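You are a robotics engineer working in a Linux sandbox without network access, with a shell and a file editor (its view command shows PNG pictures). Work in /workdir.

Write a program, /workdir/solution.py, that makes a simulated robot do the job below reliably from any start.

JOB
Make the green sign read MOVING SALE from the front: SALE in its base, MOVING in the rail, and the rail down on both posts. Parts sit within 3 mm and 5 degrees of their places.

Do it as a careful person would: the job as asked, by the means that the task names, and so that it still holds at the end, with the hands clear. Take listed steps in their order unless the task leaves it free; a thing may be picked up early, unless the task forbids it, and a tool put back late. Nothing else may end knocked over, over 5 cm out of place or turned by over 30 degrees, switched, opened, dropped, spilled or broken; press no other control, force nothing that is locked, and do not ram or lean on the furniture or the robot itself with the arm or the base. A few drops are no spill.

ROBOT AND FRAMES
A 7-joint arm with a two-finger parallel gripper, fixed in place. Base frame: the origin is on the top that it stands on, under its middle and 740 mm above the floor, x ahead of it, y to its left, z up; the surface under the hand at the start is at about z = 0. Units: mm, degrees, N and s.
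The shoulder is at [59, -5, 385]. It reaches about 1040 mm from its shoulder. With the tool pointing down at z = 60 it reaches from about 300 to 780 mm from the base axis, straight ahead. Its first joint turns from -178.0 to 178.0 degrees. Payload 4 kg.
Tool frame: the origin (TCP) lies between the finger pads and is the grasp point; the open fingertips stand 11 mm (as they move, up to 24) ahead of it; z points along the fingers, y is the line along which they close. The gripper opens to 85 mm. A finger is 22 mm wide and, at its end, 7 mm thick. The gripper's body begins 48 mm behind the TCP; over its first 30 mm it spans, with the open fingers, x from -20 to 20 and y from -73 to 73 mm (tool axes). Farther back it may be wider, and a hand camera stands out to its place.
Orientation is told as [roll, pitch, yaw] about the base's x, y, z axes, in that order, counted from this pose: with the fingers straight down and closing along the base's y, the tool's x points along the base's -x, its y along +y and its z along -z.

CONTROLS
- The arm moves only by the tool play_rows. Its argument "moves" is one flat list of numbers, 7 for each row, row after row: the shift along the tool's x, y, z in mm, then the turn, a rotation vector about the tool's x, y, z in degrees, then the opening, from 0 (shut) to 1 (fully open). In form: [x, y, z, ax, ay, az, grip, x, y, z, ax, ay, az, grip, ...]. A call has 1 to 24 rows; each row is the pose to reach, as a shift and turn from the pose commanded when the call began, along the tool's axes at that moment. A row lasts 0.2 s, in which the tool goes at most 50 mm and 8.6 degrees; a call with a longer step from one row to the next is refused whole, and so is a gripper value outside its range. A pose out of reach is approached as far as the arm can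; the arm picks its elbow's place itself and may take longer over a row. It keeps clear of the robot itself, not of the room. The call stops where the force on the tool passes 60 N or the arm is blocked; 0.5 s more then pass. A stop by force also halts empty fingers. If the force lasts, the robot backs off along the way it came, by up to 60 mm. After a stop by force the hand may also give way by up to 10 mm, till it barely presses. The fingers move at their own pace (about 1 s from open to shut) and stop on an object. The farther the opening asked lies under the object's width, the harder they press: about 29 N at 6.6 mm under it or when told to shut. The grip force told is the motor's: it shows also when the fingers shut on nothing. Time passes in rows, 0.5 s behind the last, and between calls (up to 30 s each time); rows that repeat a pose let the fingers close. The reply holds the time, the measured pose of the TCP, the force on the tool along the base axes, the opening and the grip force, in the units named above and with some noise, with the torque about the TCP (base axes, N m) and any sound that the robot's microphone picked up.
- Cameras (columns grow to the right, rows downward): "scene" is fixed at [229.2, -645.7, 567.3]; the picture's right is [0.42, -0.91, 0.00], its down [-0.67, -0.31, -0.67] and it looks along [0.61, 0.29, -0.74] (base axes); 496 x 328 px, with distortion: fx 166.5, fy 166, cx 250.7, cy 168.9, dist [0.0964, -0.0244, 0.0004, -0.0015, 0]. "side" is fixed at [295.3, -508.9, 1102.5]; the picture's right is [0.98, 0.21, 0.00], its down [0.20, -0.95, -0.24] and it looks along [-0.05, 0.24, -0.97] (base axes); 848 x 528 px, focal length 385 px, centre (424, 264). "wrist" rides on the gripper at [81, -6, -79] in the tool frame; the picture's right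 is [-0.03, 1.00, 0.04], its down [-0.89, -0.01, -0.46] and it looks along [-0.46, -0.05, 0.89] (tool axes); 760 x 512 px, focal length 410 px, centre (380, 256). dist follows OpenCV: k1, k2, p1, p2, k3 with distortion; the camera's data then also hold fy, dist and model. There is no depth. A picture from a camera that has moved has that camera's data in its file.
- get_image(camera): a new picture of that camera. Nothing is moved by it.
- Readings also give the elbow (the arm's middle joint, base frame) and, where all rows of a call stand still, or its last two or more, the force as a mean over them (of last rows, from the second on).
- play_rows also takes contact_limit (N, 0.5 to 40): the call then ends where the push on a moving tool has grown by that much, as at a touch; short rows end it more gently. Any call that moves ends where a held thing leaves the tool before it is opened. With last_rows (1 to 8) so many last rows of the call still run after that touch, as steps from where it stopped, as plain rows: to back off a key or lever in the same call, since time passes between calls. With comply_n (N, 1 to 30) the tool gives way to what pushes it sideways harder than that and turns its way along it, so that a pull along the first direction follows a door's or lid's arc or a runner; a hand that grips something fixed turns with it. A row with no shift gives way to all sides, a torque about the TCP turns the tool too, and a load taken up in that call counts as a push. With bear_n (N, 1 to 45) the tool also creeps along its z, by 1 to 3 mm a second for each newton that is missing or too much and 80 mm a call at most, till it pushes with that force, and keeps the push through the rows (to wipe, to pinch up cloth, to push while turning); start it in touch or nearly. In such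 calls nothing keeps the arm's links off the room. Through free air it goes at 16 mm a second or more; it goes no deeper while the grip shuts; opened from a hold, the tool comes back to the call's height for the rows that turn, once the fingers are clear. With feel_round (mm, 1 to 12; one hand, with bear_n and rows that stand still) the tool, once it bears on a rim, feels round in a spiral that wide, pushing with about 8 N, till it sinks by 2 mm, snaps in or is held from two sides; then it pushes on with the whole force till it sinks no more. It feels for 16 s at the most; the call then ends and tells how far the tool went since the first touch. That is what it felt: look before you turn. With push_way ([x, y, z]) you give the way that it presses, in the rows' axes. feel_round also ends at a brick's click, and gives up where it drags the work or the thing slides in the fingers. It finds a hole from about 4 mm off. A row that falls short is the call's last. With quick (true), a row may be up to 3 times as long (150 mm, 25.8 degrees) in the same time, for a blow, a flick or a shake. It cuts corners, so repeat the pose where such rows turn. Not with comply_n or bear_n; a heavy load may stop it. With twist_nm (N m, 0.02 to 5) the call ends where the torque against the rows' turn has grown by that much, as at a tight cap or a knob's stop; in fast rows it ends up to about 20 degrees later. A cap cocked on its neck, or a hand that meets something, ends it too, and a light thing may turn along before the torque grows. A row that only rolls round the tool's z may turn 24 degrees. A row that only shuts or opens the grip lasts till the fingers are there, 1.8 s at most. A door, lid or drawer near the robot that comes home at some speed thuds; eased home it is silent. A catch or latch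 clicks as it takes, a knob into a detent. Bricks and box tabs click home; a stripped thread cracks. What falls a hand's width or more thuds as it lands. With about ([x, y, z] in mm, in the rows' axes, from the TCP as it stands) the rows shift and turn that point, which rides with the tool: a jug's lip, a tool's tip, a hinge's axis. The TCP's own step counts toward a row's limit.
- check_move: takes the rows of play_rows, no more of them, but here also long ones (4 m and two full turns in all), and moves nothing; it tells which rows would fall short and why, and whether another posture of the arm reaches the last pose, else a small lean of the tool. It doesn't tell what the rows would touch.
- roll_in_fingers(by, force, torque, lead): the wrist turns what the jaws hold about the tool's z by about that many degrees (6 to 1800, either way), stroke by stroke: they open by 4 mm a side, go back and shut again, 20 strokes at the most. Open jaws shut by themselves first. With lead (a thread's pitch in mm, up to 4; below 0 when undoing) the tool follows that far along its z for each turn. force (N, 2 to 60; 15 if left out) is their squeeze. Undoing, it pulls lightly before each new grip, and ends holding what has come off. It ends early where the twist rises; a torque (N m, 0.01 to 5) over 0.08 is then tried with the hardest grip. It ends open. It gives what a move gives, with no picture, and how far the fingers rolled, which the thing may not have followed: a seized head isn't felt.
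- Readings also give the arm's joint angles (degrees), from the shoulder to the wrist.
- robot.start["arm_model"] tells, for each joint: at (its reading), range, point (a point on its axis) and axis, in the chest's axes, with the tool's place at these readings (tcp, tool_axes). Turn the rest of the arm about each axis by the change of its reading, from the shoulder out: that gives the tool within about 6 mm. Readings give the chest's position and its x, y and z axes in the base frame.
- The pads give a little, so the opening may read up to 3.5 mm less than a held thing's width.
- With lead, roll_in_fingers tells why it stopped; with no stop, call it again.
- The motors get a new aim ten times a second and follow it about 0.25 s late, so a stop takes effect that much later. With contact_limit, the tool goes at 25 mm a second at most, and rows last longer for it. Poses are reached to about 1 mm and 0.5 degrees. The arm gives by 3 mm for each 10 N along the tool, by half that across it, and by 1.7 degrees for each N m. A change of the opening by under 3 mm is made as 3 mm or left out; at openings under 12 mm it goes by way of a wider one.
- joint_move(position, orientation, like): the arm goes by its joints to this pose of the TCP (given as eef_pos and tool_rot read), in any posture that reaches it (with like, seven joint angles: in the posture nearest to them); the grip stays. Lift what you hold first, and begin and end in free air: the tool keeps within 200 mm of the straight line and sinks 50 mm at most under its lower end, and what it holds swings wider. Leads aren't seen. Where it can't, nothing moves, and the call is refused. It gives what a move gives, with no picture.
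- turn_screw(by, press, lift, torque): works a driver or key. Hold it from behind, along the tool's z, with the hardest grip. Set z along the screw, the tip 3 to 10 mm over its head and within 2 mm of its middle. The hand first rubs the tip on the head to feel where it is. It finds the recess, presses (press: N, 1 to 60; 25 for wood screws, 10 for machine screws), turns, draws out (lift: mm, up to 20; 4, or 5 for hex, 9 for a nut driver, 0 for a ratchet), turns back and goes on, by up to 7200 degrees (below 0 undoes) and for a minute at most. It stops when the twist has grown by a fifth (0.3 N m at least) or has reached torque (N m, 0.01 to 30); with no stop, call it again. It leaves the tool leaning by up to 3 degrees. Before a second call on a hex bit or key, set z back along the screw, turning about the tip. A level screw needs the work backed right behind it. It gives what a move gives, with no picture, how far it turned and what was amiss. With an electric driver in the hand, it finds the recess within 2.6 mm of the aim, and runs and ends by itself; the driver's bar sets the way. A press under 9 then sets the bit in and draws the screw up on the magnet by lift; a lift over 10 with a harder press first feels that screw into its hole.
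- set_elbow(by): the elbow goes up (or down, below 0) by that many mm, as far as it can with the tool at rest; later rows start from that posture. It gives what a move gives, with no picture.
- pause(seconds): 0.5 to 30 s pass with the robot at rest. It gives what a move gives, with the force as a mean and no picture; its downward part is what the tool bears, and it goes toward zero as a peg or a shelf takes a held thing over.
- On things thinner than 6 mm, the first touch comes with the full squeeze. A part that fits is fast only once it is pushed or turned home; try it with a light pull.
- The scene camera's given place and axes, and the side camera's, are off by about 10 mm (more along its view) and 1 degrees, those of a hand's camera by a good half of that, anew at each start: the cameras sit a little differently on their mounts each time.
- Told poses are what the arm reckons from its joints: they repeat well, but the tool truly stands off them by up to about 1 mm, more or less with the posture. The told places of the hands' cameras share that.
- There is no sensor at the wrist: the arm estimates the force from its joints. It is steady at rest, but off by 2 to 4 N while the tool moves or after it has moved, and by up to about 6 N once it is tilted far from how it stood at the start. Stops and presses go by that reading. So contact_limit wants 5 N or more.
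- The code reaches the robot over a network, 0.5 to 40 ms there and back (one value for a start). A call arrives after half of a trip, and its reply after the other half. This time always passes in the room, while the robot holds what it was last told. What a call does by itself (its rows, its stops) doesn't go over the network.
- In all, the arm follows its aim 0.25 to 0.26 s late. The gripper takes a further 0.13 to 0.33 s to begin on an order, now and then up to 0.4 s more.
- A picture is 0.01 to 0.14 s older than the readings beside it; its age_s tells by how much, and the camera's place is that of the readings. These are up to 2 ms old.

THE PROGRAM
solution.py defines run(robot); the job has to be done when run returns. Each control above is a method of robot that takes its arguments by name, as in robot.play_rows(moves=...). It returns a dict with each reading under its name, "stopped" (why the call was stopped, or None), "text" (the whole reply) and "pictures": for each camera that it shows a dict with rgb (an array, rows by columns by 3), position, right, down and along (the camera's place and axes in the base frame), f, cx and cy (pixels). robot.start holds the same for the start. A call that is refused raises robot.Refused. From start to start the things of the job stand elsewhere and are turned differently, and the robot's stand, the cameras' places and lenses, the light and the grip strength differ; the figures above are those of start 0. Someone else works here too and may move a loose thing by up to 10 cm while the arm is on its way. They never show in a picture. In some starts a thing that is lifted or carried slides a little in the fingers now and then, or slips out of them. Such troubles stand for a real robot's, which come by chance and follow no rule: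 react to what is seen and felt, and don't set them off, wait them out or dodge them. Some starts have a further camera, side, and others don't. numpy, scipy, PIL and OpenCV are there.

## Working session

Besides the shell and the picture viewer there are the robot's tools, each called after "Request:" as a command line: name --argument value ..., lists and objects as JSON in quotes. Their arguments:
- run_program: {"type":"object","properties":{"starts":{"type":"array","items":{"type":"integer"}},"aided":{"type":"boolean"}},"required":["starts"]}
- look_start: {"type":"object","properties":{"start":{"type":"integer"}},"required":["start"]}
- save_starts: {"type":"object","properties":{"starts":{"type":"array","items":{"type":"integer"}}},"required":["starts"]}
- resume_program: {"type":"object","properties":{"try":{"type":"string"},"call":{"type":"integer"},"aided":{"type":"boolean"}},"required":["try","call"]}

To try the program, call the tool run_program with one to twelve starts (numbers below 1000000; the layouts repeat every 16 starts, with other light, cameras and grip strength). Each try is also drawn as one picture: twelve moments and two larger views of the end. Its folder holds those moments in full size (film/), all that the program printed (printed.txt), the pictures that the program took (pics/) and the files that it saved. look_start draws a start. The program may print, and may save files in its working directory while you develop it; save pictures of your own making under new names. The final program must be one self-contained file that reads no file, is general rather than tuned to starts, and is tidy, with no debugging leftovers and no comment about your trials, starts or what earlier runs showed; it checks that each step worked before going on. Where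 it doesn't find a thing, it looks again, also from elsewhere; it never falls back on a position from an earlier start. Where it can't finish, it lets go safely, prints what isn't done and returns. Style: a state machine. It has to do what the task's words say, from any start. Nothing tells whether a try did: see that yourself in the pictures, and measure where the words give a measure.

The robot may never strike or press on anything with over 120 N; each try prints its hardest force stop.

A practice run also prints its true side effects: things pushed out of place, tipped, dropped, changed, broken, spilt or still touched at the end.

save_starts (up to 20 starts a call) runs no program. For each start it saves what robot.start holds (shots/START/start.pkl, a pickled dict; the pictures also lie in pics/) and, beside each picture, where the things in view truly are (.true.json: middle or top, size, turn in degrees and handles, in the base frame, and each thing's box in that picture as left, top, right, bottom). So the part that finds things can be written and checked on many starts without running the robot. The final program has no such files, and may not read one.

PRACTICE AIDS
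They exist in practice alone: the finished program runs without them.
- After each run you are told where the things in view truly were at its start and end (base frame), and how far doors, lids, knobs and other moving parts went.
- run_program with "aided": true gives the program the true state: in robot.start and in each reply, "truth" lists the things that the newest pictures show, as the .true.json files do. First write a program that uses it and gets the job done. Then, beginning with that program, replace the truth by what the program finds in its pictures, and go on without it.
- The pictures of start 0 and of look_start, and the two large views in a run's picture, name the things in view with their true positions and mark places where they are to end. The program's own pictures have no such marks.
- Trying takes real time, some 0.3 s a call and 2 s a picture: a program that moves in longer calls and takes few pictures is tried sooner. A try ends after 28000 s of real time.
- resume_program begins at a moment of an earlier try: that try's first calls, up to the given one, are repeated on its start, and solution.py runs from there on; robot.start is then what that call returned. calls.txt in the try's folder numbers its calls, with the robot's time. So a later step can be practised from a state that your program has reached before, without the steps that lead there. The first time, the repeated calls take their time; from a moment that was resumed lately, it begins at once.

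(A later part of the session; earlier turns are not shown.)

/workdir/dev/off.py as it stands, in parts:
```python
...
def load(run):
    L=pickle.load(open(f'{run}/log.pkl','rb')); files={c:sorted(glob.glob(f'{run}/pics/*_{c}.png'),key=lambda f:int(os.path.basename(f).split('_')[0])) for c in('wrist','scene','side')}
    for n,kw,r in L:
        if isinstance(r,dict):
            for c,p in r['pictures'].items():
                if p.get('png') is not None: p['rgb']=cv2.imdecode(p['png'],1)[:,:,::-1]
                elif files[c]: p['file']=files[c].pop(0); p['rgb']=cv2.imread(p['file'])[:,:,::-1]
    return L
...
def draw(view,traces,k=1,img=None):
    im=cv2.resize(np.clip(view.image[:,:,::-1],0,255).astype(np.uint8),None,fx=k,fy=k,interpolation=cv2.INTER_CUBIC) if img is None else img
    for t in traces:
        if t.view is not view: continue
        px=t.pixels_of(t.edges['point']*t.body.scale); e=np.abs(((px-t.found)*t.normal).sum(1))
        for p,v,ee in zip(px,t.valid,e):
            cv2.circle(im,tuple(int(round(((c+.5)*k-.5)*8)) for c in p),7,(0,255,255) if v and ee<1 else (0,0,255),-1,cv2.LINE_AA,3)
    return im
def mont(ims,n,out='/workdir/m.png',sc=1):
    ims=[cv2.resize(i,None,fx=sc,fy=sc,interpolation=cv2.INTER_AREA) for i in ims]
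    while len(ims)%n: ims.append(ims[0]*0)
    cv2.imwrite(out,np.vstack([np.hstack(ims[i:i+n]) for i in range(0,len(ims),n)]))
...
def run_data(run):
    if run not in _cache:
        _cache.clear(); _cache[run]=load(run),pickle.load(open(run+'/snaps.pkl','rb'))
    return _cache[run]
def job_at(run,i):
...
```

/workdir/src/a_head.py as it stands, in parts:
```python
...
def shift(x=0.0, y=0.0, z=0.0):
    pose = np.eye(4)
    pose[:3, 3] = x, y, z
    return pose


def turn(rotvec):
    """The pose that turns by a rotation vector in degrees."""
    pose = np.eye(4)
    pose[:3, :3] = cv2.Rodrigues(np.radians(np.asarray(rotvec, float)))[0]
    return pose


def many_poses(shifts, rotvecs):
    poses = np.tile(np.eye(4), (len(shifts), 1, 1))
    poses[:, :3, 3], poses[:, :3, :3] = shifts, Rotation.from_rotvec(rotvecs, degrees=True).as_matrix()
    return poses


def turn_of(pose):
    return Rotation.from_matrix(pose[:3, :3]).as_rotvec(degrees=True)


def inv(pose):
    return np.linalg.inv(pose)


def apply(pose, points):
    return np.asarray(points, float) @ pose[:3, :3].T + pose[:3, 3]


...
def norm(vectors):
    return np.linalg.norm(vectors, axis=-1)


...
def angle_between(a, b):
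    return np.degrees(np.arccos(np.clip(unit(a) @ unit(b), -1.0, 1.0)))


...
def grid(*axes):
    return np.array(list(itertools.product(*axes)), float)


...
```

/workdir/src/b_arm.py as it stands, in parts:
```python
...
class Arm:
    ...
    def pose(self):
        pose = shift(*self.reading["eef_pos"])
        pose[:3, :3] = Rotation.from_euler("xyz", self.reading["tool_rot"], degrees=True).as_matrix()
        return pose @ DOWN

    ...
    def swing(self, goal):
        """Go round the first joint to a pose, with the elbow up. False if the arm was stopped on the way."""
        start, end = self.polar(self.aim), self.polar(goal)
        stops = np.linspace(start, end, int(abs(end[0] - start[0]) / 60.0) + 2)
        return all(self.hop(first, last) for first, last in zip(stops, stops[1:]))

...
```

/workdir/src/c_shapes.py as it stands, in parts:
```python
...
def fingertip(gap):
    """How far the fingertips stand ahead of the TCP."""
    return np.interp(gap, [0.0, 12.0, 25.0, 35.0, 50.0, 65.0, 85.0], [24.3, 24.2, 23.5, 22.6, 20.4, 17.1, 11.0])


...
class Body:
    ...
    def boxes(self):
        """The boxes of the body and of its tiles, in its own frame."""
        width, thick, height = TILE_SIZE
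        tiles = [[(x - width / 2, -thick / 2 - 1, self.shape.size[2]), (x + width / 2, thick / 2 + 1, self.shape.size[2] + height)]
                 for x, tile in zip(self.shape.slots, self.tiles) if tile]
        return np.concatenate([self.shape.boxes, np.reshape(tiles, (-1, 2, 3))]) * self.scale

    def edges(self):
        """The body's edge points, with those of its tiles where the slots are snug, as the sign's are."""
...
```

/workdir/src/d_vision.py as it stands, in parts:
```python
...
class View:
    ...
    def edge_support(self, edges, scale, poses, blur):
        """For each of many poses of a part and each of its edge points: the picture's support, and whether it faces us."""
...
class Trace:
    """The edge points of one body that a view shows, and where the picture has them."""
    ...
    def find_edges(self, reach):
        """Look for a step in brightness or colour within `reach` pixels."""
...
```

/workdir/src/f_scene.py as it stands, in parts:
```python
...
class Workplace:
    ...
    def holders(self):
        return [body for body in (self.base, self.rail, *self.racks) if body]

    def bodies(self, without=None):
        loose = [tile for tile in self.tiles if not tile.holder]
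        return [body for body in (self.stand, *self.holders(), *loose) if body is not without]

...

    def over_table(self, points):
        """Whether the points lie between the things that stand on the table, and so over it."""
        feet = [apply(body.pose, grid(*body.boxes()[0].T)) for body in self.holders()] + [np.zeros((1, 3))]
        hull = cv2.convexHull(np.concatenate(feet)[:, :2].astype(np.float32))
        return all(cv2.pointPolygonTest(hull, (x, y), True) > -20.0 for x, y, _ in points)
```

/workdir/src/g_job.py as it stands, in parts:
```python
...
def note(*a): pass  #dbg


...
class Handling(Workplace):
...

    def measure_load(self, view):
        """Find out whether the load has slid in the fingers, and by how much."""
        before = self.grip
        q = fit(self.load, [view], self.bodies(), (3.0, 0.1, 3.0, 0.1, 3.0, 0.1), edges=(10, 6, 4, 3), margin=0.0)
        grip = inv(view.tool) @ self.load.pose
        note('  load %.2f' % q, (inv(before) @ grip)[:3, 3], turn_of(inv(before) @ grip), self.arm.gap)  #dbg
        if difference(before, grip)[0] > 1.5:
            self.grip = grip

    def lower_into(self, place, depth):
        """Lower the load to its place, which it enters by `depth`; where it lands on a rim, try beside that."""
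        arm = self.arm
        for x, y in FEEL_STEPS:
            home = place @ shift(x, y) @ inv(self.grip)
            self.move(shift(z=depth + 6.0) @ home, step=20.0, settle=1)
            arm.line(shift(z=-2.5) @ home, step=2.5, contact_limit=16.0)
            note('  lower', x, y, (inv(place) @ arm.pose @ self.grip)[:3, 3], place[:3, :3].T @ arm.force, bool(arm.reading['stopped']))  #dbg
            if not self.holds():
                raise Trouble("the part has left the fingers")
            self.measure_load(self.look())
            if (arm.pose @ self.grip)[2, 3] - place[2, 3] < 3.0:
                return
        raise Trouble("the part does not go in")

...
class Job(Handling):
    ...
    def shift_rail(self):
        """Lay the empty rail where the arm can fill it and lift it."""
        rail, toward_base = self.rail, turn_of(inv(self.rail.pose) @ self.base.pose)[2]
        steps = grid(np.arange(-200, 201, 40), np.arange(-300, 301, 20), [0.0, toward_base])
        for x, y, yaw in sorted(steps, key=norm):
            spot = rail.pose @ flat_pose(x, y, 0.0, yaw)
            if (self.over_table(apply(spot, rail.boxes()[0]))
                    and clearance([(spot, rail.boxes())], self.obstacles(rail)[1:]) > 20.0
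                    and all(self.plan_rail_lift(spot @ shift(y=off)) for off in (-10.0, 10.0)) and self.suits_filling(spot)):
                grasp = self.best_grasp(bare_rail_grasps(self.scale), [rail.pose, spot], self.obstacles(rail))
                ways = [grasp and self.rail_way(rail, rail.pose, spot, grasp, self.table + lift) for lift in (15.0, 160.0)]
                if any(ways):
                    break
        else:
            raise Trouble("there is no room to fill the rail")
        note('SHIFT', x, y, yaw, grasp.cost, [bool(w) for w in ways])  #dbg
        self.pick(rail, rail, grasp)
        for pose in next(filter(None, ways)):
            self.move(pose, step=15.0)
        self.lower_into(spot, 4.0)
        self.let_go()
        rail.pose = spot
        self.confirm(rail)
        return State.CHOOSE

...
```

View /workdir/m.png

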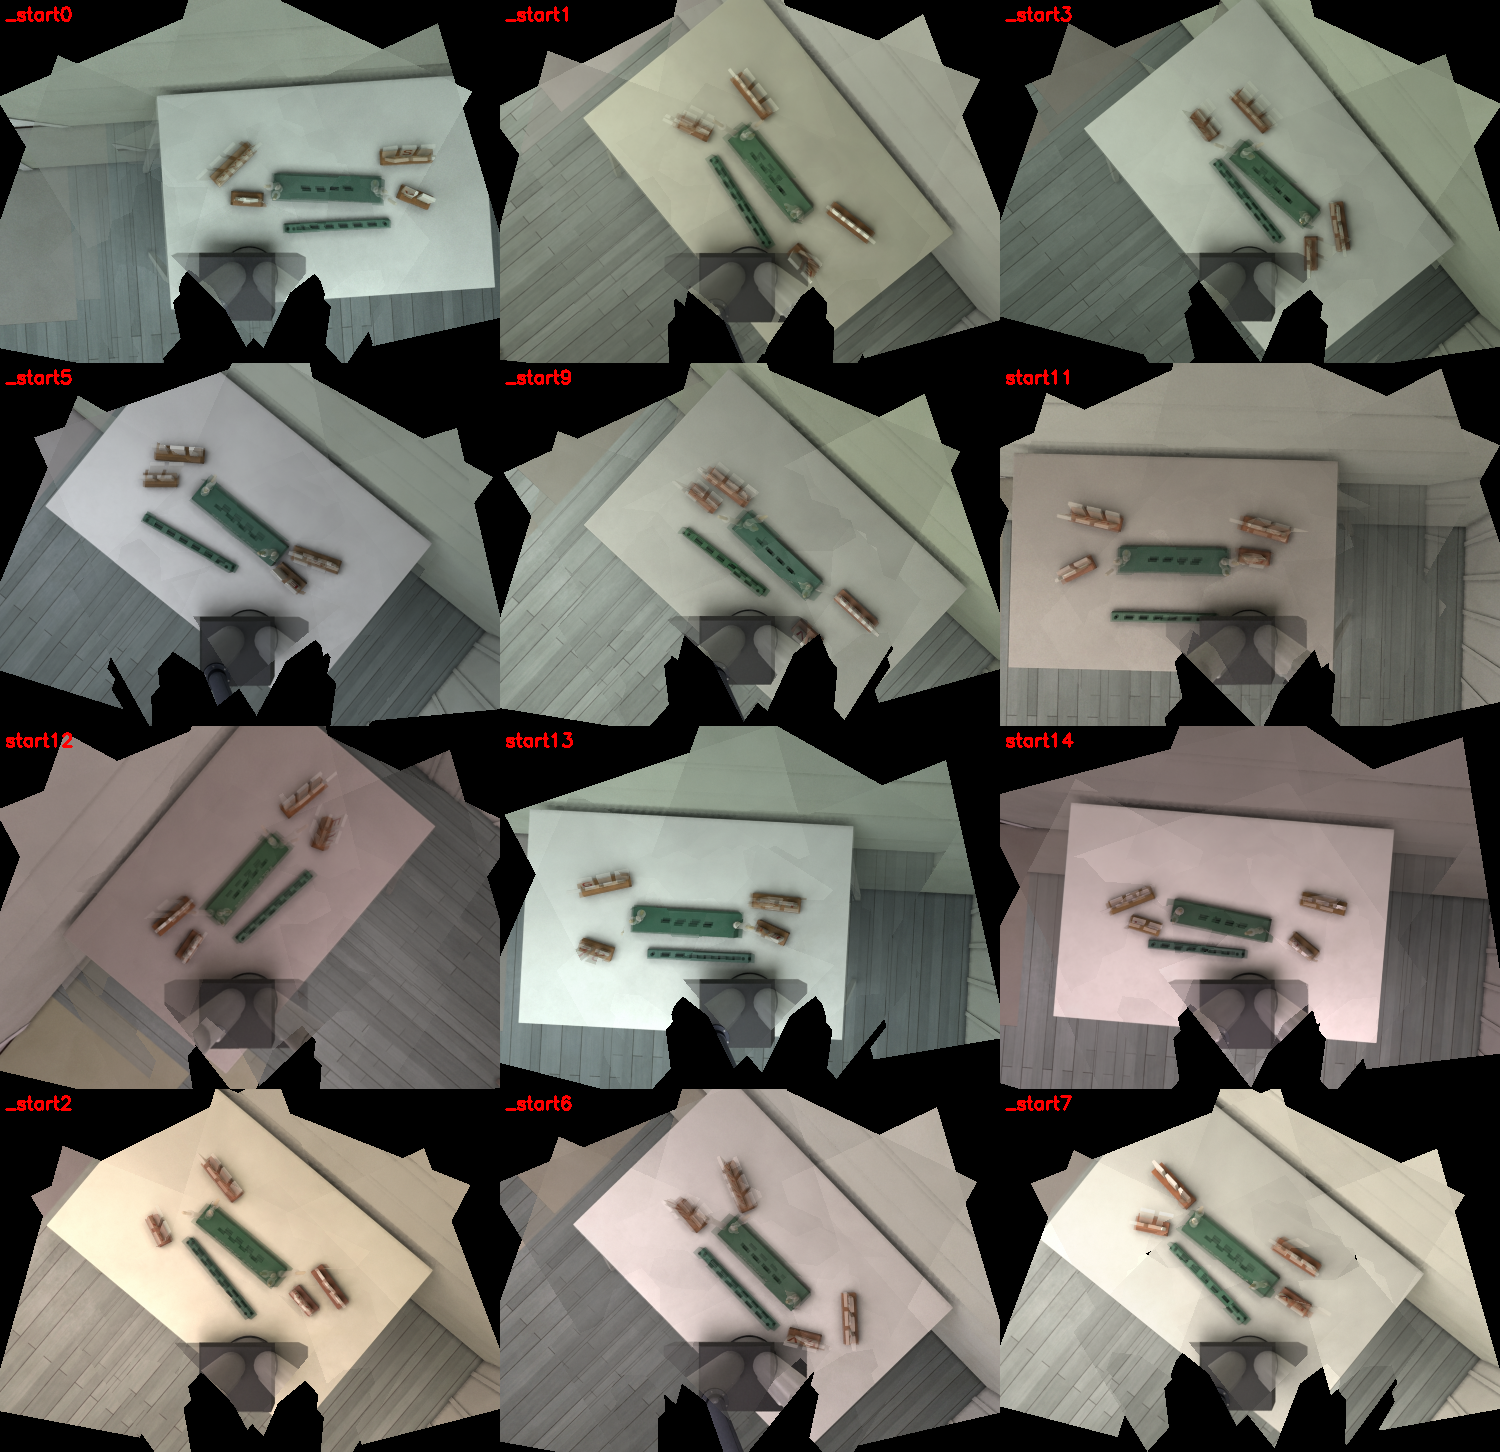

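```bash
cd /workdir && python3 dev/anom.py runs/013_start{2,6,7,10} runs/014_start{13,14,15,20,22} runs/008_* runs/011_* 2>&1 | cut -c1-190; nproc; free -g | head -2
```

```text
== runs/013_start2 255
162 joint_move t 278.1 letter tile in hand [ -0.1  -0.1 -29.4] -> [ -0.4   0.1 -31.9] tilt 0 0 gap 11.2 29.4 z 247.9 [0.3, -0.1, -130.5]
204 joint_move t 344.9 letter tile in hand [ -5.8  -0.3 -29.2] -> [ -6.9  -0.2 -41.7] tilt 7 5 gap 11.2 29.7 z 276.1 [0.3, -15.0, -129.9]
== runs/013_start6 311
163 joint_move t 281.9 letter tile in hand [  1.2   0.1 -33.1] -> [ -1.3   0.3 -34. ] tilt 0 0 gap 12.1 37.6 z 263.0 [-0.3, 0.1, 45.5]
== runs/013_start7 173
119 play_rows t 203.8 letter tile in hand [ -6.9   0.  -32.3] -> [ -7.4  -0.1 -36.2] tilt 0 1 gap 12.1 29.2 z 252.9 [0.1, -15.1, 55.6]
121 joint_move t 209.2 letter tile in hand [ -8.   -0.3 -35.8] -> [ -7.5   0.2 -41.7] tilt 4 3 gap 12.1 29.8 z 252.2 [0.0, -15.0, -128.9]
125 play_rows t 214.8 letter tile in hand [ -8.5  -0.4 -42.1] -> [ -9.6   0.3 -40. ] tilt 3 0 gap 12.1 29.9 z 94.1 [0.2, -15.3, -128.8]
== runs/013_start10 108
85 play_rows 153.6 ['chest axes: [[1.0, 0.0, 0.0], [0.0, 1.0, 0.0], [0.0, 0.0, 1.0]]', 'stopped in row 2: the held thing left the tool; the commanded pose is now the measured one'] [291.5, 3
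== runs/014_start13 87
84 joint_move 155.0 ['heard: thud', 'stopped: the held thing left the tool; the commanded pose is now the measured one'] [408.3, 415.2, 249.4] 0.0 25.8
== runs/014_start14 154
64 play_rows t 112.8 letter tile in hand [ -1.7  -0.2 -29.2] -> [ -1.3  -0.5 -31.7] tilt 0 0 gap 11.2 26.5 z 84.7 [0.0, -4.9, 75.6]
109 joint_move t 186.4 letter tile in hand [ -5.7  -0.6 -27.8] -> [ -6.4  -0.5 -30.4] tilt 0 1 gap 11.2 26.6 z 229.0 [0.0, -15.0, -101.6]
151 play_rows 239.8 ['chest axes: [[1.0, 0.0, 0.0], [0.0, 1.0, 0.0], [0.0, 0.0, 1.0]]', 'stopped in row 6: the held thing left the tool; the commanded pose is now the measured one'] [211.6, 
== runs/014_start15 312
54 joint_move t 94.0 letter tile in hand [  0.2  -1.5 -29.2] -> [ -0.9  -0.2 -35.9] tilt 0 0 gap 11.7 26.8 z 236.9 [-0.1, 0.1, 171.3]
98 play_rows t 164.7 letter tile in hand [ -3.5   0.5 -30.2] -> [ -3.5   0.6 -33.4] tilt 0 1 gap 11.7 26.9 z 164.6 [0.0, -4.9, -96.5]
201 joint_move t 312.3 letter tile in hand [ -8.2  -0.5 -28. ] -> [ -8.5  -0.1 -31.3] tilt 4 2 gap 11.7 26.7 z 237.3 [0.1, -19.9, -87.8]
247 joint_move t 380.4 letter tile in hand [ -6.2  -0.5 -29. ] -> [ -7.1   0.5 -32.7] tilt 7 2 gap 11.7 26.3 z 236.4 [-0.1, -15.3, -87.3]
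270 play_rows t 410.2 letter tile in hand [  3.4  -1.3 -29.1] -> [  4.8  -1.3 -35.2] tilt 1 3 gap 11.7 26.9 z 237.5 [0.2, 9.9, -119.9]
271 joint_move t 418.2 letter tile in hand [  4.8  -1.3 -35.2] -> [  6.3  -0.2 -38.9] tilt 3 4 gap 11.7 26.3 z 237.4 [-0.2, 10.1, 92.1]
== runs/014_start20 307
97 joint_move t 188.3 letter tile in hand [ -6.2  -0.4 -29.8] -> [ -7.5   0.3 -33.3] tilt 0 2 gap 11.8 26.5 z 235.1 [-0.1, -14.9, -44.6]
139 joint_move t 244.8 letter tile in hand [ -0.2  -0.3 -29.9] -> [ -0.4   0.1 -34.3] tilt 0 0 gap 11.8 27.5 z 235.3 [0.0, 0.1, -44.6]
224 joint_move t 383.7 letter tile in hand [ -2.7   0.8 -30.3] -> [ -2.7  -0.5 -35.9] tilt 0 1 gap 11.8 26.8 z 235.0 [0.2, -4.8, 135.1]
266 joint_move t 448.5 letter tile in hand [ -5.   -0.1 -30.1] -> [ -6.2  -0.5 -35.2] tilt 0 2 gap 11.8 27.0 z 234.6 [-0.2, -14.8, 134.9]
== runs/014_start22 98
55 play_rows t 95.3 letter tile in hand [  0.2   0.3 -31. ] -> [  0.3   0.3 -48. ] tilt 0 3 gap 12.0 30.8 z 236.0 [0.0, 0.0, 3.0]
== runs/008_start10 23
== runs/008_start11 23
== runs/008_start14 22
== runs/008_start6 45
== runs/008_start7 22
== runs/011_start10 62
== runs/011_start13 62
== runs/011_start9 62
2
               total        used        free      shared  buff/cache   available
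Mem:               3           0           3           0           0           3
```

```bash
cd /workdir && cat > /tmp/t2.py <<'E'
import pickle,numpy as np
np.set_printoptions(precision=1,suppress=True)
L=pickle.load(open('runs/014_start13/log.pkl','rb'))
p=None
for i,(n,kw,r) in enumerate(L):
    if not isinstance(r,dict) or 'eef_pos' not in r: continue
    if p is not None and i>44: print(i,n,round(r['time_s']-p['time_s'],1),round(np.linalg.norm(np.array(r['eef_pos'])-p['eef_pos'])),np.abs(np.array(r['joint angles'])-p['joint angles']).max().round(),r['eef_pos'],r['tool_rot'])
    p=r
print([t for t in L[-1][2]['truth'] if t['name']=='letter tile'][:3])
print(L[-2][2]['text'])
E
python3 /tmp/t2.py; cat runs/014_start13/printed.txt | tail; cat runs/014_start11/notes.txt | tail -22
```

```text
45 play_rows 1.1 46 5.0 [435.2, 539.8, 135.7] [0.0, -0.1, -5.0]
47 play_rows 1.1 45 5.0 [435.1, 540.3, 180.8] [0.1, -0.1, -5.0]
48 joint_move 2.5 399 41.0 [538.8, 154.9, 181.8] [0.4, 2.7, -50.7]
49 joint_move 2.6 302 41.0 [392.2, -109.0, 182.3] [0.3, 5.1, -96.2]
50 play_rows 0.9 33 6.0 [392.4, -108.8, 149.0] [0.2, 5.0, -96.2]
52 play_rows 2.0 0 0.0 [392.3, -108.8, 148.8] [0.2, 5.0, -96.5]
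53 play_rows 0.8 37 7.0 [392.3, -108.5, 111.8] [0.1, 5.1, -96.5]
54 play_rows 2.1 38 6.0 [392.7, -108.5, 74.2] [0.1, 5.1, -96.5]
55 play_rows 1.9 0 0.0 [392.7, -108.6, 74.1] [0.2, 5.1, -96.5]
57 play_rows 1.2 20 3.0 [392.7, -108.9, 94.2] [0.2, 5.0, -96.5]
58 play_rows 1.5 144 27.0 [392.6, -108.2, 238.5] [0.2, 5.1, -96.5]
59 joint_move 7.3 224 130.0 [431.4, 112.3, 238.1] [0.2, -2.9, 175.5]
60 joint_move 7.2 251 128.0 [321.0, 337.6, 238.5] [0.1, 5.1, 87.0]
61 play_rows 1.1 72 11.0 [320.8, 337.0, 166.8] [0.0, 5.1, 87.0]
63 play_rows 1.6 67 10.0 [321.7, 337.0, 99.6] [0.1, 5.1, 87.0]
64 play_rows 2.2 8 1.0 [322.0, 337.4, 91.3] [0.1, 5.2, 87.1]
66 play_rows 1.0 9 1.0 [321.5, 337.6, 99.8] [0.1, 5.1, 87.0]
67 play_rows 2.3 18 2.0 [321.2, 337.4, 82.0] [0.0, 5.1, 87.0]
69 play_rows 1.8 2 0.0 [321.0, 337.4, 79.7] [0.0, 5.1, 86.5]
70 play_rows 1.3 75 10.0 [321.3, 337.5, 154.9] [0.0, 5.0, 86.5]
71 play_rows 2.2 1 0.0 [320.8, 337.8, 154.8] [0.0, 5.0, 86.7]
73 play_rows 0.8 28 4.0 [320.6, 337.7, 182.5] [-0.1, 5.0, 86.7]
74 joint_move 3.9 274 73.0 [463.6, 571.6, 180.6] [0.0, 0.2, 102.3]
75 play_rows 0.9 32 4.0 [464.1, 571.6, 148.2] [0.0, 0.2, 102.3]
77 play_rows 2.0 1 0.0 [464.1, 571.5, 149.3] [0.0, 0.2, 102.3]
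78 play_rows 0.7 36 4.0 [464.2, 574.0, 113.8] [-0.1, 0.0, 102.3]
79 play_rows 2.2 40 4.0 [463.9, 572.2, 74.2] [0.0, 0.2, 102.3]
80 play_rows 1.9 0 0.0 [463.9, 572.3, 74.3] [0.0, 0.2, 102.3]
82 play_rows 1.2 19 2.0 [463.7, 572.1, 93.5] [0.0, 0.2, 102.3]
83 play_rows 1.3 145 18.0 [463.8, 571.6, 238.9] [0.0, 0.2, 102.3]
84 joint_move 5.9 166 107.0 [408.3, 415.2, 249.4] [-0.3, 0.2, -155.6]
[{'name': 'letter tile', 'centre': [321.0, 337.0, 50.0], 'size': [50.0, 12.0, 73.0], 'yaw': -93.0, 'tilt': 0, 'foot_top_z': [14.0, 87.0]}, {'name': 'letter tile', 'centre': [412.0, 421.0, 33.0], 'size': [50.0, 12.0, 73.0], 'yaw': -158.0, 'tilt': 1, 'foot_top_z': [-4.0, 70.0]}, {'name': 'letter tile', 'centre': [218.0, 638.0, 43.0], 'size': [50.0, 12.0, 73.0], 'yaw': 72.0, 'tilt': 0, 'foot_top_z': [6.0, 79.0]}]
taken
SEAT_TILE: the arm did not arrive (the held thing left the tool; the commanded pose is now the measured one)
real 154 s cpu 9 s
278   lower 0 0 [ 0.   -0.07  0.37] [ 0.31 -0.29  9.1 ] False
279   load 0.71 [ 1.38 -0.02 -0.67] [0.02 0.21 0.  ] 12.1
283   confirm 420.0 0.83 [-1.47 -0.2   0.03] [ 0.01 -0.   -0.09]
283 CHOOSE 470.4
283 INSPECT 470.4
287   confirm 430.0 0.78 [-0.22 -0.24 -0.04] [ 0.01 -0.   -0.27]
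287   read [('S', 0.97), ('A', 0.98), ('L', 0.98), ('E', 0.97)]
291   confirm 420.0 0.78 [-0.73  0.05 -0.  ] [ 0.01 -0.   -0.15]
291   read [('M', 0.97), ('O', 0.98), ('V', 0.98), ('I', 1.0), ('N', 0.96), ('G', 0.96)]
291 FETCH_RAIL 482.5
295   confirm 420.0 0.83 [ 1.18  0.19 -0.08] [0.02 0.   0.08]
300   picked 0.91 [ 0.11  0.19 -0.02] [ 0.17 -0.01 -0.01] y 0.2 34.1
302 SEAT_RAIL 499.1
303   load 0.89 [0.72 0.01 0.04] [-0.01 -0.32 -0.02] 34.1
303   confirm 430.0 0.81 [ 0.01  0.39 -0.19] [ 0.   -0.   -0.15]
305   lower 0 0 [-0.17  0.35 -0.05] [ 0.42 -1.19  0.5 ] False
306   load 0.77 [ 0.33  0.01 -0.58] [-0.    0.23 -0.01] 34.1
309 INSPECT 511.6
311       >> REFUSED joint_move it found no way there; nothing moved
315   confirm 430.0 0.27 [1.16 5.97 0.03] [-0.    0.   -0.21]
315 TROUBLE a part is no longer where it was
315 GIVE_UP 524.7
```

```bash
cd /workdir && cat > /tmp/t3.py <<'E'
exec(open('dev/off.py').read())
ims=[]
for run in ['runs/014_start0','runs/014_start11']:
    L,S=run_data(run)
    K=[i for i,s in S.items() if s['load']=='rail']
    for i in K[-2:]:
        j,v=job_at(run,i)
        t=Trace(v,j.load,j.bodies(),False,0.0).find_edges(3)
        t2=Trace(v,j.base,j.bodies(),False).find_edges(3)
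        print(i,len(t.edges),(np.abs(t.edges['along'][:,1])>.7).sum(),len(t2.edges))
        ims.append(draw(v,[t,t2]))
mont(ims,2)
E
python3 /tmp/t3.py
```

```text
288 68 6 316
291 68 6 46
303 56 6 246
306 56 6 24
```

View /workdir/m.png

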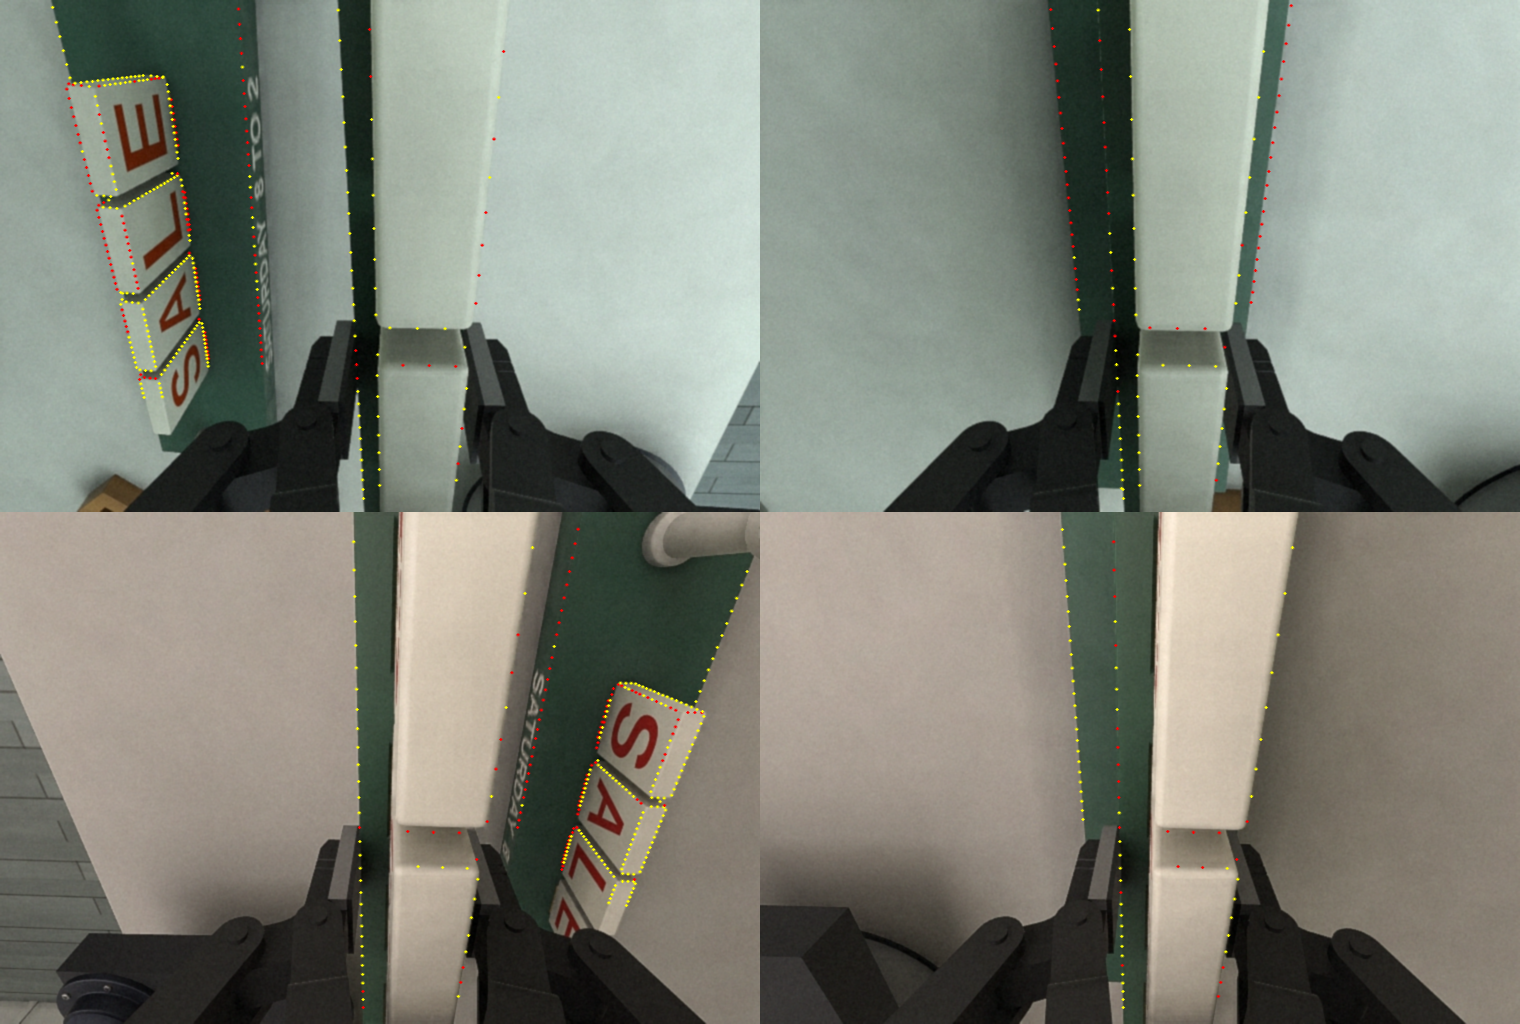

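```bash
cd /workdir && python3 - <<'E'
import re
p='src/g_job.py'; s=open(p).read()
a=s.index("    def measure_load"); b=s.index("    def lower_into")
s=s[:a]+'''    def measure_load(self, view):
        """Find out whether the load has slid or turned in the fingers, and by how much."""
        edges = Trace(view, self.load, self.bodies(), False, 0.0).edges
        across = np.abs(edges["along"] @ self.grip[1, :3]) > 0.7
        edges = np.concatenate([edges[across], edges[~across][::4]])
        if len(edges) < 10:
            return
        down, pads = view.tool[2, :3] * [-1.0, 0.0, -1.0], shift(z=fingertip(view.gap) - 12.0)
        steps = grid(np.arange(-14.0, 26.0, 0.5), np.arange(-3.0, 3.1, 0.5), np.arange(-9.0, 9.1, 0.75))
        grips = pads @ many_poses(steps[:, :2] @ [down, np.cross(Y, down)], steps[:, 2:] * Y) @ inv(pads) @ self.grip
        distance = np.median(norm(apply(self.load.pose, edges["point"] * self.scale) - view.pose[:3, 3]))
        support, seen = view.edge_support(edges, self.scale, view.tool @ grips, 0.4 * view.focal / distance)
        scores = np.where(seen, support, 0.5).sum(axis=1) - np.abs(steps) @ [0.06, 0.5, 0.2] - 3.0 * steps.any(axis=1)
        self.grip = grips[np.argmax(scores)]
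        self.load.pose = view.tool @ self.grip
        note('  load', steps[np.argmax(scores)], self.arm.gap)  #dbg

'''+s[b:]
s=s.replace("place[2, 3] < 3.0:","place[2, 3] < depth / 3.0:").replace("self.lower_into(spot, 4.0)","self.lower_into(spot, 9.0)")
open(p,'w').write(s)
p='src/b_arm.py'; s=open(p).read()
s=s.replace("stops = np.linspace(start, end, int(abs(end[0] - start[0]) / 60.0) + 2)","stops = np.linspace(start, end, int(max(abs(end[0] - start[0]) / 60.0, abs(end[5] - start[5]) / 120.0)) + 2)")
open(p,'w').write(s)
p='src/f_scene.py'; s=open(p).read()
a=s.index("    def over_table")
s=s[:a]+'''    def over_table(self, points):
        """Whether the points lie in the rectangle, square to the sign, that the things on the table span."""
        back = inv(self.base.pose)
        feet = [apply(body.pose, grid(*body.boxes()[0].T)) for body in self.holders()] + [[self.arm.shoulder]]
        feet, points = apply(back, np.concatenate(feet))[:, :2], apply(back, points)[:, :2]
        return bool(np.all((points > feet.min(axis=0)) & (points < feet.max(axis=0))))


'''
open(p,'w').write(s)
E
cat > /tmp/t4.py <<'E'
exec(open('dev/off.py').read())
rng=np.random.default_rng(0)
for run in sys.argv[1:]:
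    L,S=run_data(run)
    K=[i for i,s in S.items() if s['load']=='rail']
    for i in K:
        j,v=job_at(run,i); g0=j.grip; out=[]
        for sl,ro in ((0,0),(3,0),(6,2),(4,-3)):
            pads=shift(z=11); j.grip=pads@inv(shift(z=sl)@turn(Y*ro))@inv(pads)@g0; j.load.pose=v.tool@j.grip
            j.measure_load(v); d=inv(g0)@j.grip; out.append([d[0,3],d[2,3],turn_of(d)[1]])
        print(run[-8:],i,sum(map(bool,j.rail.tiles)),*np.round(out,1))
E
python3 /tmp/t4.py runs/014_start{0,5,9,11,12,15}
```

```text
4_start0 288 6 [0. 0. 0.] [-0. -0.  0.] [ 0.1 -0.5 -0.2] [-0.  0.  0.]
4_start0 291 6 [0. 0. 0.] [-1.3  1.   0.7] [-1.1  0.5  0.5] [-1.3  1.   0.7]
4_start5 280 6 [0. 0. 0.] [-0.  3.  0.] [ 0.6  6.  -2. ] [-1.1  4.   3. ]
4_start5 283 6 [0. 0. 0.] [-0.  3.  0.] [ 0.6  6.  -2. ] [-1.1  4.   3. ]
4_start9 145 0 [ 0.  0. -0.] [-1.   0.4  0.7] [-0.6  0.3  0.2] [-0.  -0.1 -0. ]
4_start9 302 6 [-0. -0.  0.] [ 0. -0.  0.] [ 0.2  1.  -0.5] [ 0.  0. -0.]
4_start9 305 6 [-0. -0.  0.] [0. 0. 0.] [-0.1 -0.5  0.2] [-0.2 -2.   0.7]
_start11 147 0 [ 0.  0. -0.] [-0.2  0.5 -0. ] [-0.6  1.   0.2] [-0.3  0.5 -0. ]
_start11 303 6 [0. 0. 0.] [ 0.3  0.5 -0.7] [ 0.2  0.  -0.5] [ 0.3  0.5 -0.7]
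_start11 306 6 [0. 0. 0.] [ 0.8  0.5 -0.7] [ 1.4  1.  -1.2] [ 0.3  1.  -0.7]
_start12 304 6 [ 0.  0. -0.] [ 0.  -0.5 -0. ] [-0.  -1.   0.2] [-0.9  4.1  3. ]
_start12 307 6 [ 0.  0. -0.] [ 0.  -0.5 -0. ] [-0.  -1.   0.2] [-0.9  4.1  3. ]
_start15 143 0 [0. 0. 0.] [-0. -0.  0.] [-0.1 -0.1  0.2] [-0.4 -0.1  0.7]
_start15 297 6 [ 0. -0. -0.] [ 0.   0.5 -0. ] [ 0.6  6.  -2. ] [ 0.5 -0.  -0. ]
_start15 300 6 [ 0. -0. -0.] [-0.   0.5 -0. ] [ 0.6  6.  -2. ] [ 0.   0.5 -0. ]
```

```bash
cd /workdir && python3 - <<'E'
p='src/g_job.py'; s=open(p).read()
s=s.replace('''        edges = np.concatenate([edges[across], edges[~across][::4]])
        if len(edges) < 10:
            return
''','''        if across.all() or not across.any():
            return
        weights = 15.0 / np.where(across, across.sum(), (~across).sum())
''').replace("np.where(seen, support, 0.5).sum(axis=1) -","np.where(seen, support, 0.5) @ weights -")
open(p,'w').write(s)
E
python3 /tmp/t4.py runs/014_start{0,5,9,11,12,15}
cat > /tmp/t5.py <<'E'
exec(open('dev/off.py').read())
E=[]
for run in sys.argv[1:]:
    L,S=run_data(run); print(run); g0=None; n=0
    for i,s in S.items():
        if not isinstance(s['load'],int): g0=None; continue
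        j,v=job_at(run,i)
        if g0 is None: g0=j.grip; n=0
        n+=1
        if n>2: continue
        j.grip=g0; j.load.pose=v.tool@g0
        t0=time.time(); j.measure_load(v); g=j.grip; dt=time.time()-t0
        c0=apply(v.tool@g0,[0,0,25*j.scale]); c=apply(v.tool@g,[0,0,25*j.scale])
        T=min([t for t in v.truth if t['name']=='letter tile'],key=lambda t:norm(t['centre']-c0))
        M=(v.tool@g0)[:3,:3].T; e0=M@(T['centre']-c0); e=M@(T['centre']-c)
        E.append([n,*e0,*e])
        if norm(e0)>2 or norm(e)>1.7: print(' ',i,n,'true slide',e0,'err',e,'tilt',T['tilt'],'%.1f'%angle_between((v.tool@g)[:3,2],Z),'%.1fs'%dt)
E=np.array(E); m=norm(E[:,1:4])<2; print(E[m].std(0),E[m].mean(0))
E
python3 /tmp/t5.py runs/014_start{15,20,22,0} runs/013_start2
```

```text
4_start0 288 6 [0. 0. 0.] [-0. -0.  0.] [ 0.1 -0.5 -0.2] [-0.  0.  0.]
4_start0 291 6 [0. 0. 0.] [0.  0.5 0. ] [-1.1  0.5  0.5] [-0.   0.5  0. ]
4_start5 280 6 [0. 0. 0.] [-0.  3.  0.] [ 0.6  6.  -2. ] [-1.1  4.   3. ]
4_start5 283 6 [0. 0. 0.] [-0.  3.  0.] [ 0.6  6.  -2. ] [-1.1  4.   3. ]
4_start9 145 0 [ 0.  0. -0.] [-1.   0.4  0.7] [-0.6  0.3  0.2] [-0.  -0.1 -0. ]
4_start9 302 6 [-0. -0.  0.] [ 0. -0.  0.] [ 0.7  0.5 -0.5] [ 0.  0. -0.]
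4_start9 305 6 [-0. -0.  0.] [0. 0. 0.] [ 0.7  0.5 -0.5] [ 0.  0. -0.]
_start11 147 0 [ 0.  0. -0.] [-0.2  0.5 -0. ] [-0.6  1.   0.2] [-0.3  0.5 -0. ]
_start11 303 6 [0. 0. 0.] [ 0.6  2.5 -1.5] [ 1.7  2.5 -2. ] [ 0.6  2.5 -1.5]
_start11 306 6 [0. 0. 0.] [ 0.3  1.  -0.7] [ 1.4  1.  -1.2] [ 0.3  1.  -0.7]
_start12 304 6 [ 0.  0. -0.] [ 0.  0. -0.] [ 1.8  1.  -1.2] [-0.2 -2.   0.7]
_start12 307 6 [ 0.  0. -0.] [ 0.  -0.5 -0. ] [ 0.6 -0.  -0.5] [ 0.5 -1.  -0. ]
_start15 143 0 [0. 0. 0.] [-0. -0.  0.] [-0.1 -0.1  0.2] [-0.4 -0.1  0.7]
_start15 297 6 [ 0.5 -0.  -0. ] [ 0.5 -0.  -0. ] [ 1.1  0.5 -0.5] [ 0.5 -0.  -0. ]
_start15 300 6 [ 0. -0. -0.] [-0.   0.5 -0. ] [ 0.6  1.  -0.5] [-0.2 -1.5  0.7]
runs/014_start15
  57 1 true slide [ 0.1   1.35 -5.78] err [-0.4   1.33 -1.28] tilt 0 0.2 0.7s
  60 2 true slide [-0.49  0.66 -6.28] err [-0.94  0.65 -1.78] tilt 1 0.7 0.4s
  78 1 true slide [-1.69  0.95  0.15] err [-1.69  0.95  0.15] tilt 0 0.2 0.5s
  81 2 true slide [-1.64  0.44 -0.19] err [-1.64  0.44 -0.19] tilt 0 0.0 0.5s
  99 1 true slide [ 0.22  0.5  -3.7 ] err [-1.02  0.51 -0.68] tilt 1 0.6 0.6s
  102 2 true slide [ 0.75  0.63 -3.81] err [0.66 0.63 0.69] tilt 0 1.1 0.2s
  122 1 true slide [-1.57  0.96  0.41] err [-1.57  0.96  0.41] tilt 0 0.4 0.5s
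  125 2 true slide [-1.47  1.15  0.43] err [-1.47  1.15  0.43] tilt 0 0.0 0.3s
  203 1 true slide [-1.26  0.89 -1.63] err [-1.01  0.88  0.87] tilt 2 0.8 0.5s
  206 2 true slide [-1.36  0.53 -1.97] err [-0.75  0.52  0.  ] tilt 4 3.2 0.3s
  229 2 true slide [-1.43  1.16 -0.23] err [-1.43  1.16 -0.23] tilt 0 0.1 0.3s
  249 1 true slide [-1.16  1.13 -3.17] err [-1.65  1.13  0.34] tilt 2 1.6 0.5s
  252 2 true slide [-0.95  1.18 -3.34] err [-0.7   1.18 -0.35] tilt 0 0.8 0.3s
  273 1 true slide [ 0.03  0.95 -9.01] err [-1.42  0.95 -2.97] tilt 4 3.0 0.5s
  276 2 true slide [ 0.21  1.87 -9.93] err [-1.17  1.87 -3.9 ] tilt 0 1.1 0.5s
runs/014_start20
  99 1 true slide [ 0.08 -0.05 -4.72] err [-0.92 -0.06 -0.18] tilt 2 1.3 0.5s
  102 2 true slide [ 0.13  0.24 -4.64] err [ 0.11  0.23 -0.62] tilt 5 3.9 0.3s
  141 1 true slide [-0.71 -0.3  -4.58] err [-1.48 -0.29  0.92] tilt 0 0.8 0.7s
  144 2 true slide [-0.67  0.09 -4.29] err [-0.93  0.09  0.71] tilt 0 0.5 0.3s
  226 1 true slide [ 0.4  -0.46 -6.56] err [ 0.41 -0.44 -0.56] tilt 1 0.1 0.5s
  229 2 true slide [ 0.68 -0.25 -5.82] err [ 0.5  -0.24  0.18] tilt 1 1.8 0.5s
  268 1 true slide [ 0.78 -0.03 -4.85] err [ 1.03 -0.04  0.14] tilt 2 0.6 0.5s
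  271 2 true slide [ 0.62  0.72 -5.  ] err [ 0.83  0.71 -0.53] tilt 5 5.1 0.6s
runs/014_start22
  59 1 true slide [  0.79  -0.02 -15.77] err [-0.18  0.01  0.27] tilt 3 3.1 0.4s
  62 2 true slide [ -0.65  -0.22 -15.94] err [-1.1  -0.18  1.07] tilt 0 0.3 0.4s
runs/014_start0
runs/013_start2
  167 2 true slide [-1.05  0.44 -0.37] err [-1.29  0.44  2.13] tilt 1 0.3 0.4s
  184 1 true slide [ 0.71  0.4  -1.51] err [0.95 0.4  1.48] tilt 0 0.9 0.4s
  206 1 true slide [  1.1    0.15 -11.51] err [-0.13  0.11  0.44] tilt 5 3.7 0.4s
  238 2 true slide [-1.34  0.11 -9.85] err [-1.34  0.11 -9.85] tilt 45 44.9 0.4s
[0.5  0.84 0.42 0.67 0.83 0.42 0.65] [ 1.5  -0.01  0.16  0.03 -0.    0.16  0.2 ]
```

```bash
cd /workdir && cat > /tmp/t6.py <<'E'
exec(open('dev/off.py').read())
ims=[]
for run,i,i0 in [('runs/014_start15',273,268),('runs/014_start5',280,280)]:
    L,S=run_data(run)
    j,v=job_at(run,i); j.grip=S[i]['grip']; j.load.pose=v.tool@j.grip
    t=Trace(v,j.load,j.bodies(),False,0.0).find_edges(3); ims.append(draw(v,[t]))
    print(len(t.edges),(np.abs(t.edges['along'][:,1])>.7).sum())
    j.measure_load(v)
    t=Trace(v,j.load,j.bodies(),False,0.0).find_edges(3); ims.append(draw(v,[t]))
mont([cv2.resize(i[230:512,230:620],None,fx=2,fy=2) for i in ims],2)
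E
python3 /tmp/t6.py; python3 /tmp/h.py runs/014_start15 | grep -E " 27[0-9] "
```

```text
119 12
31 0
  273 1 true slide [ 0.03  0.95 -9.01] err [-0.66  0.94  0.04] tilt 4 3.7 [ 9.   -0.5   3.75] gain 6.9 0.2s
  276 2 true slide [ 0.21  1.87 -9.93] err [-1.17  1.87 -3.9 ] tilt 0 1.1 [6. 0. 3.] gain 5.2 0.2s
```

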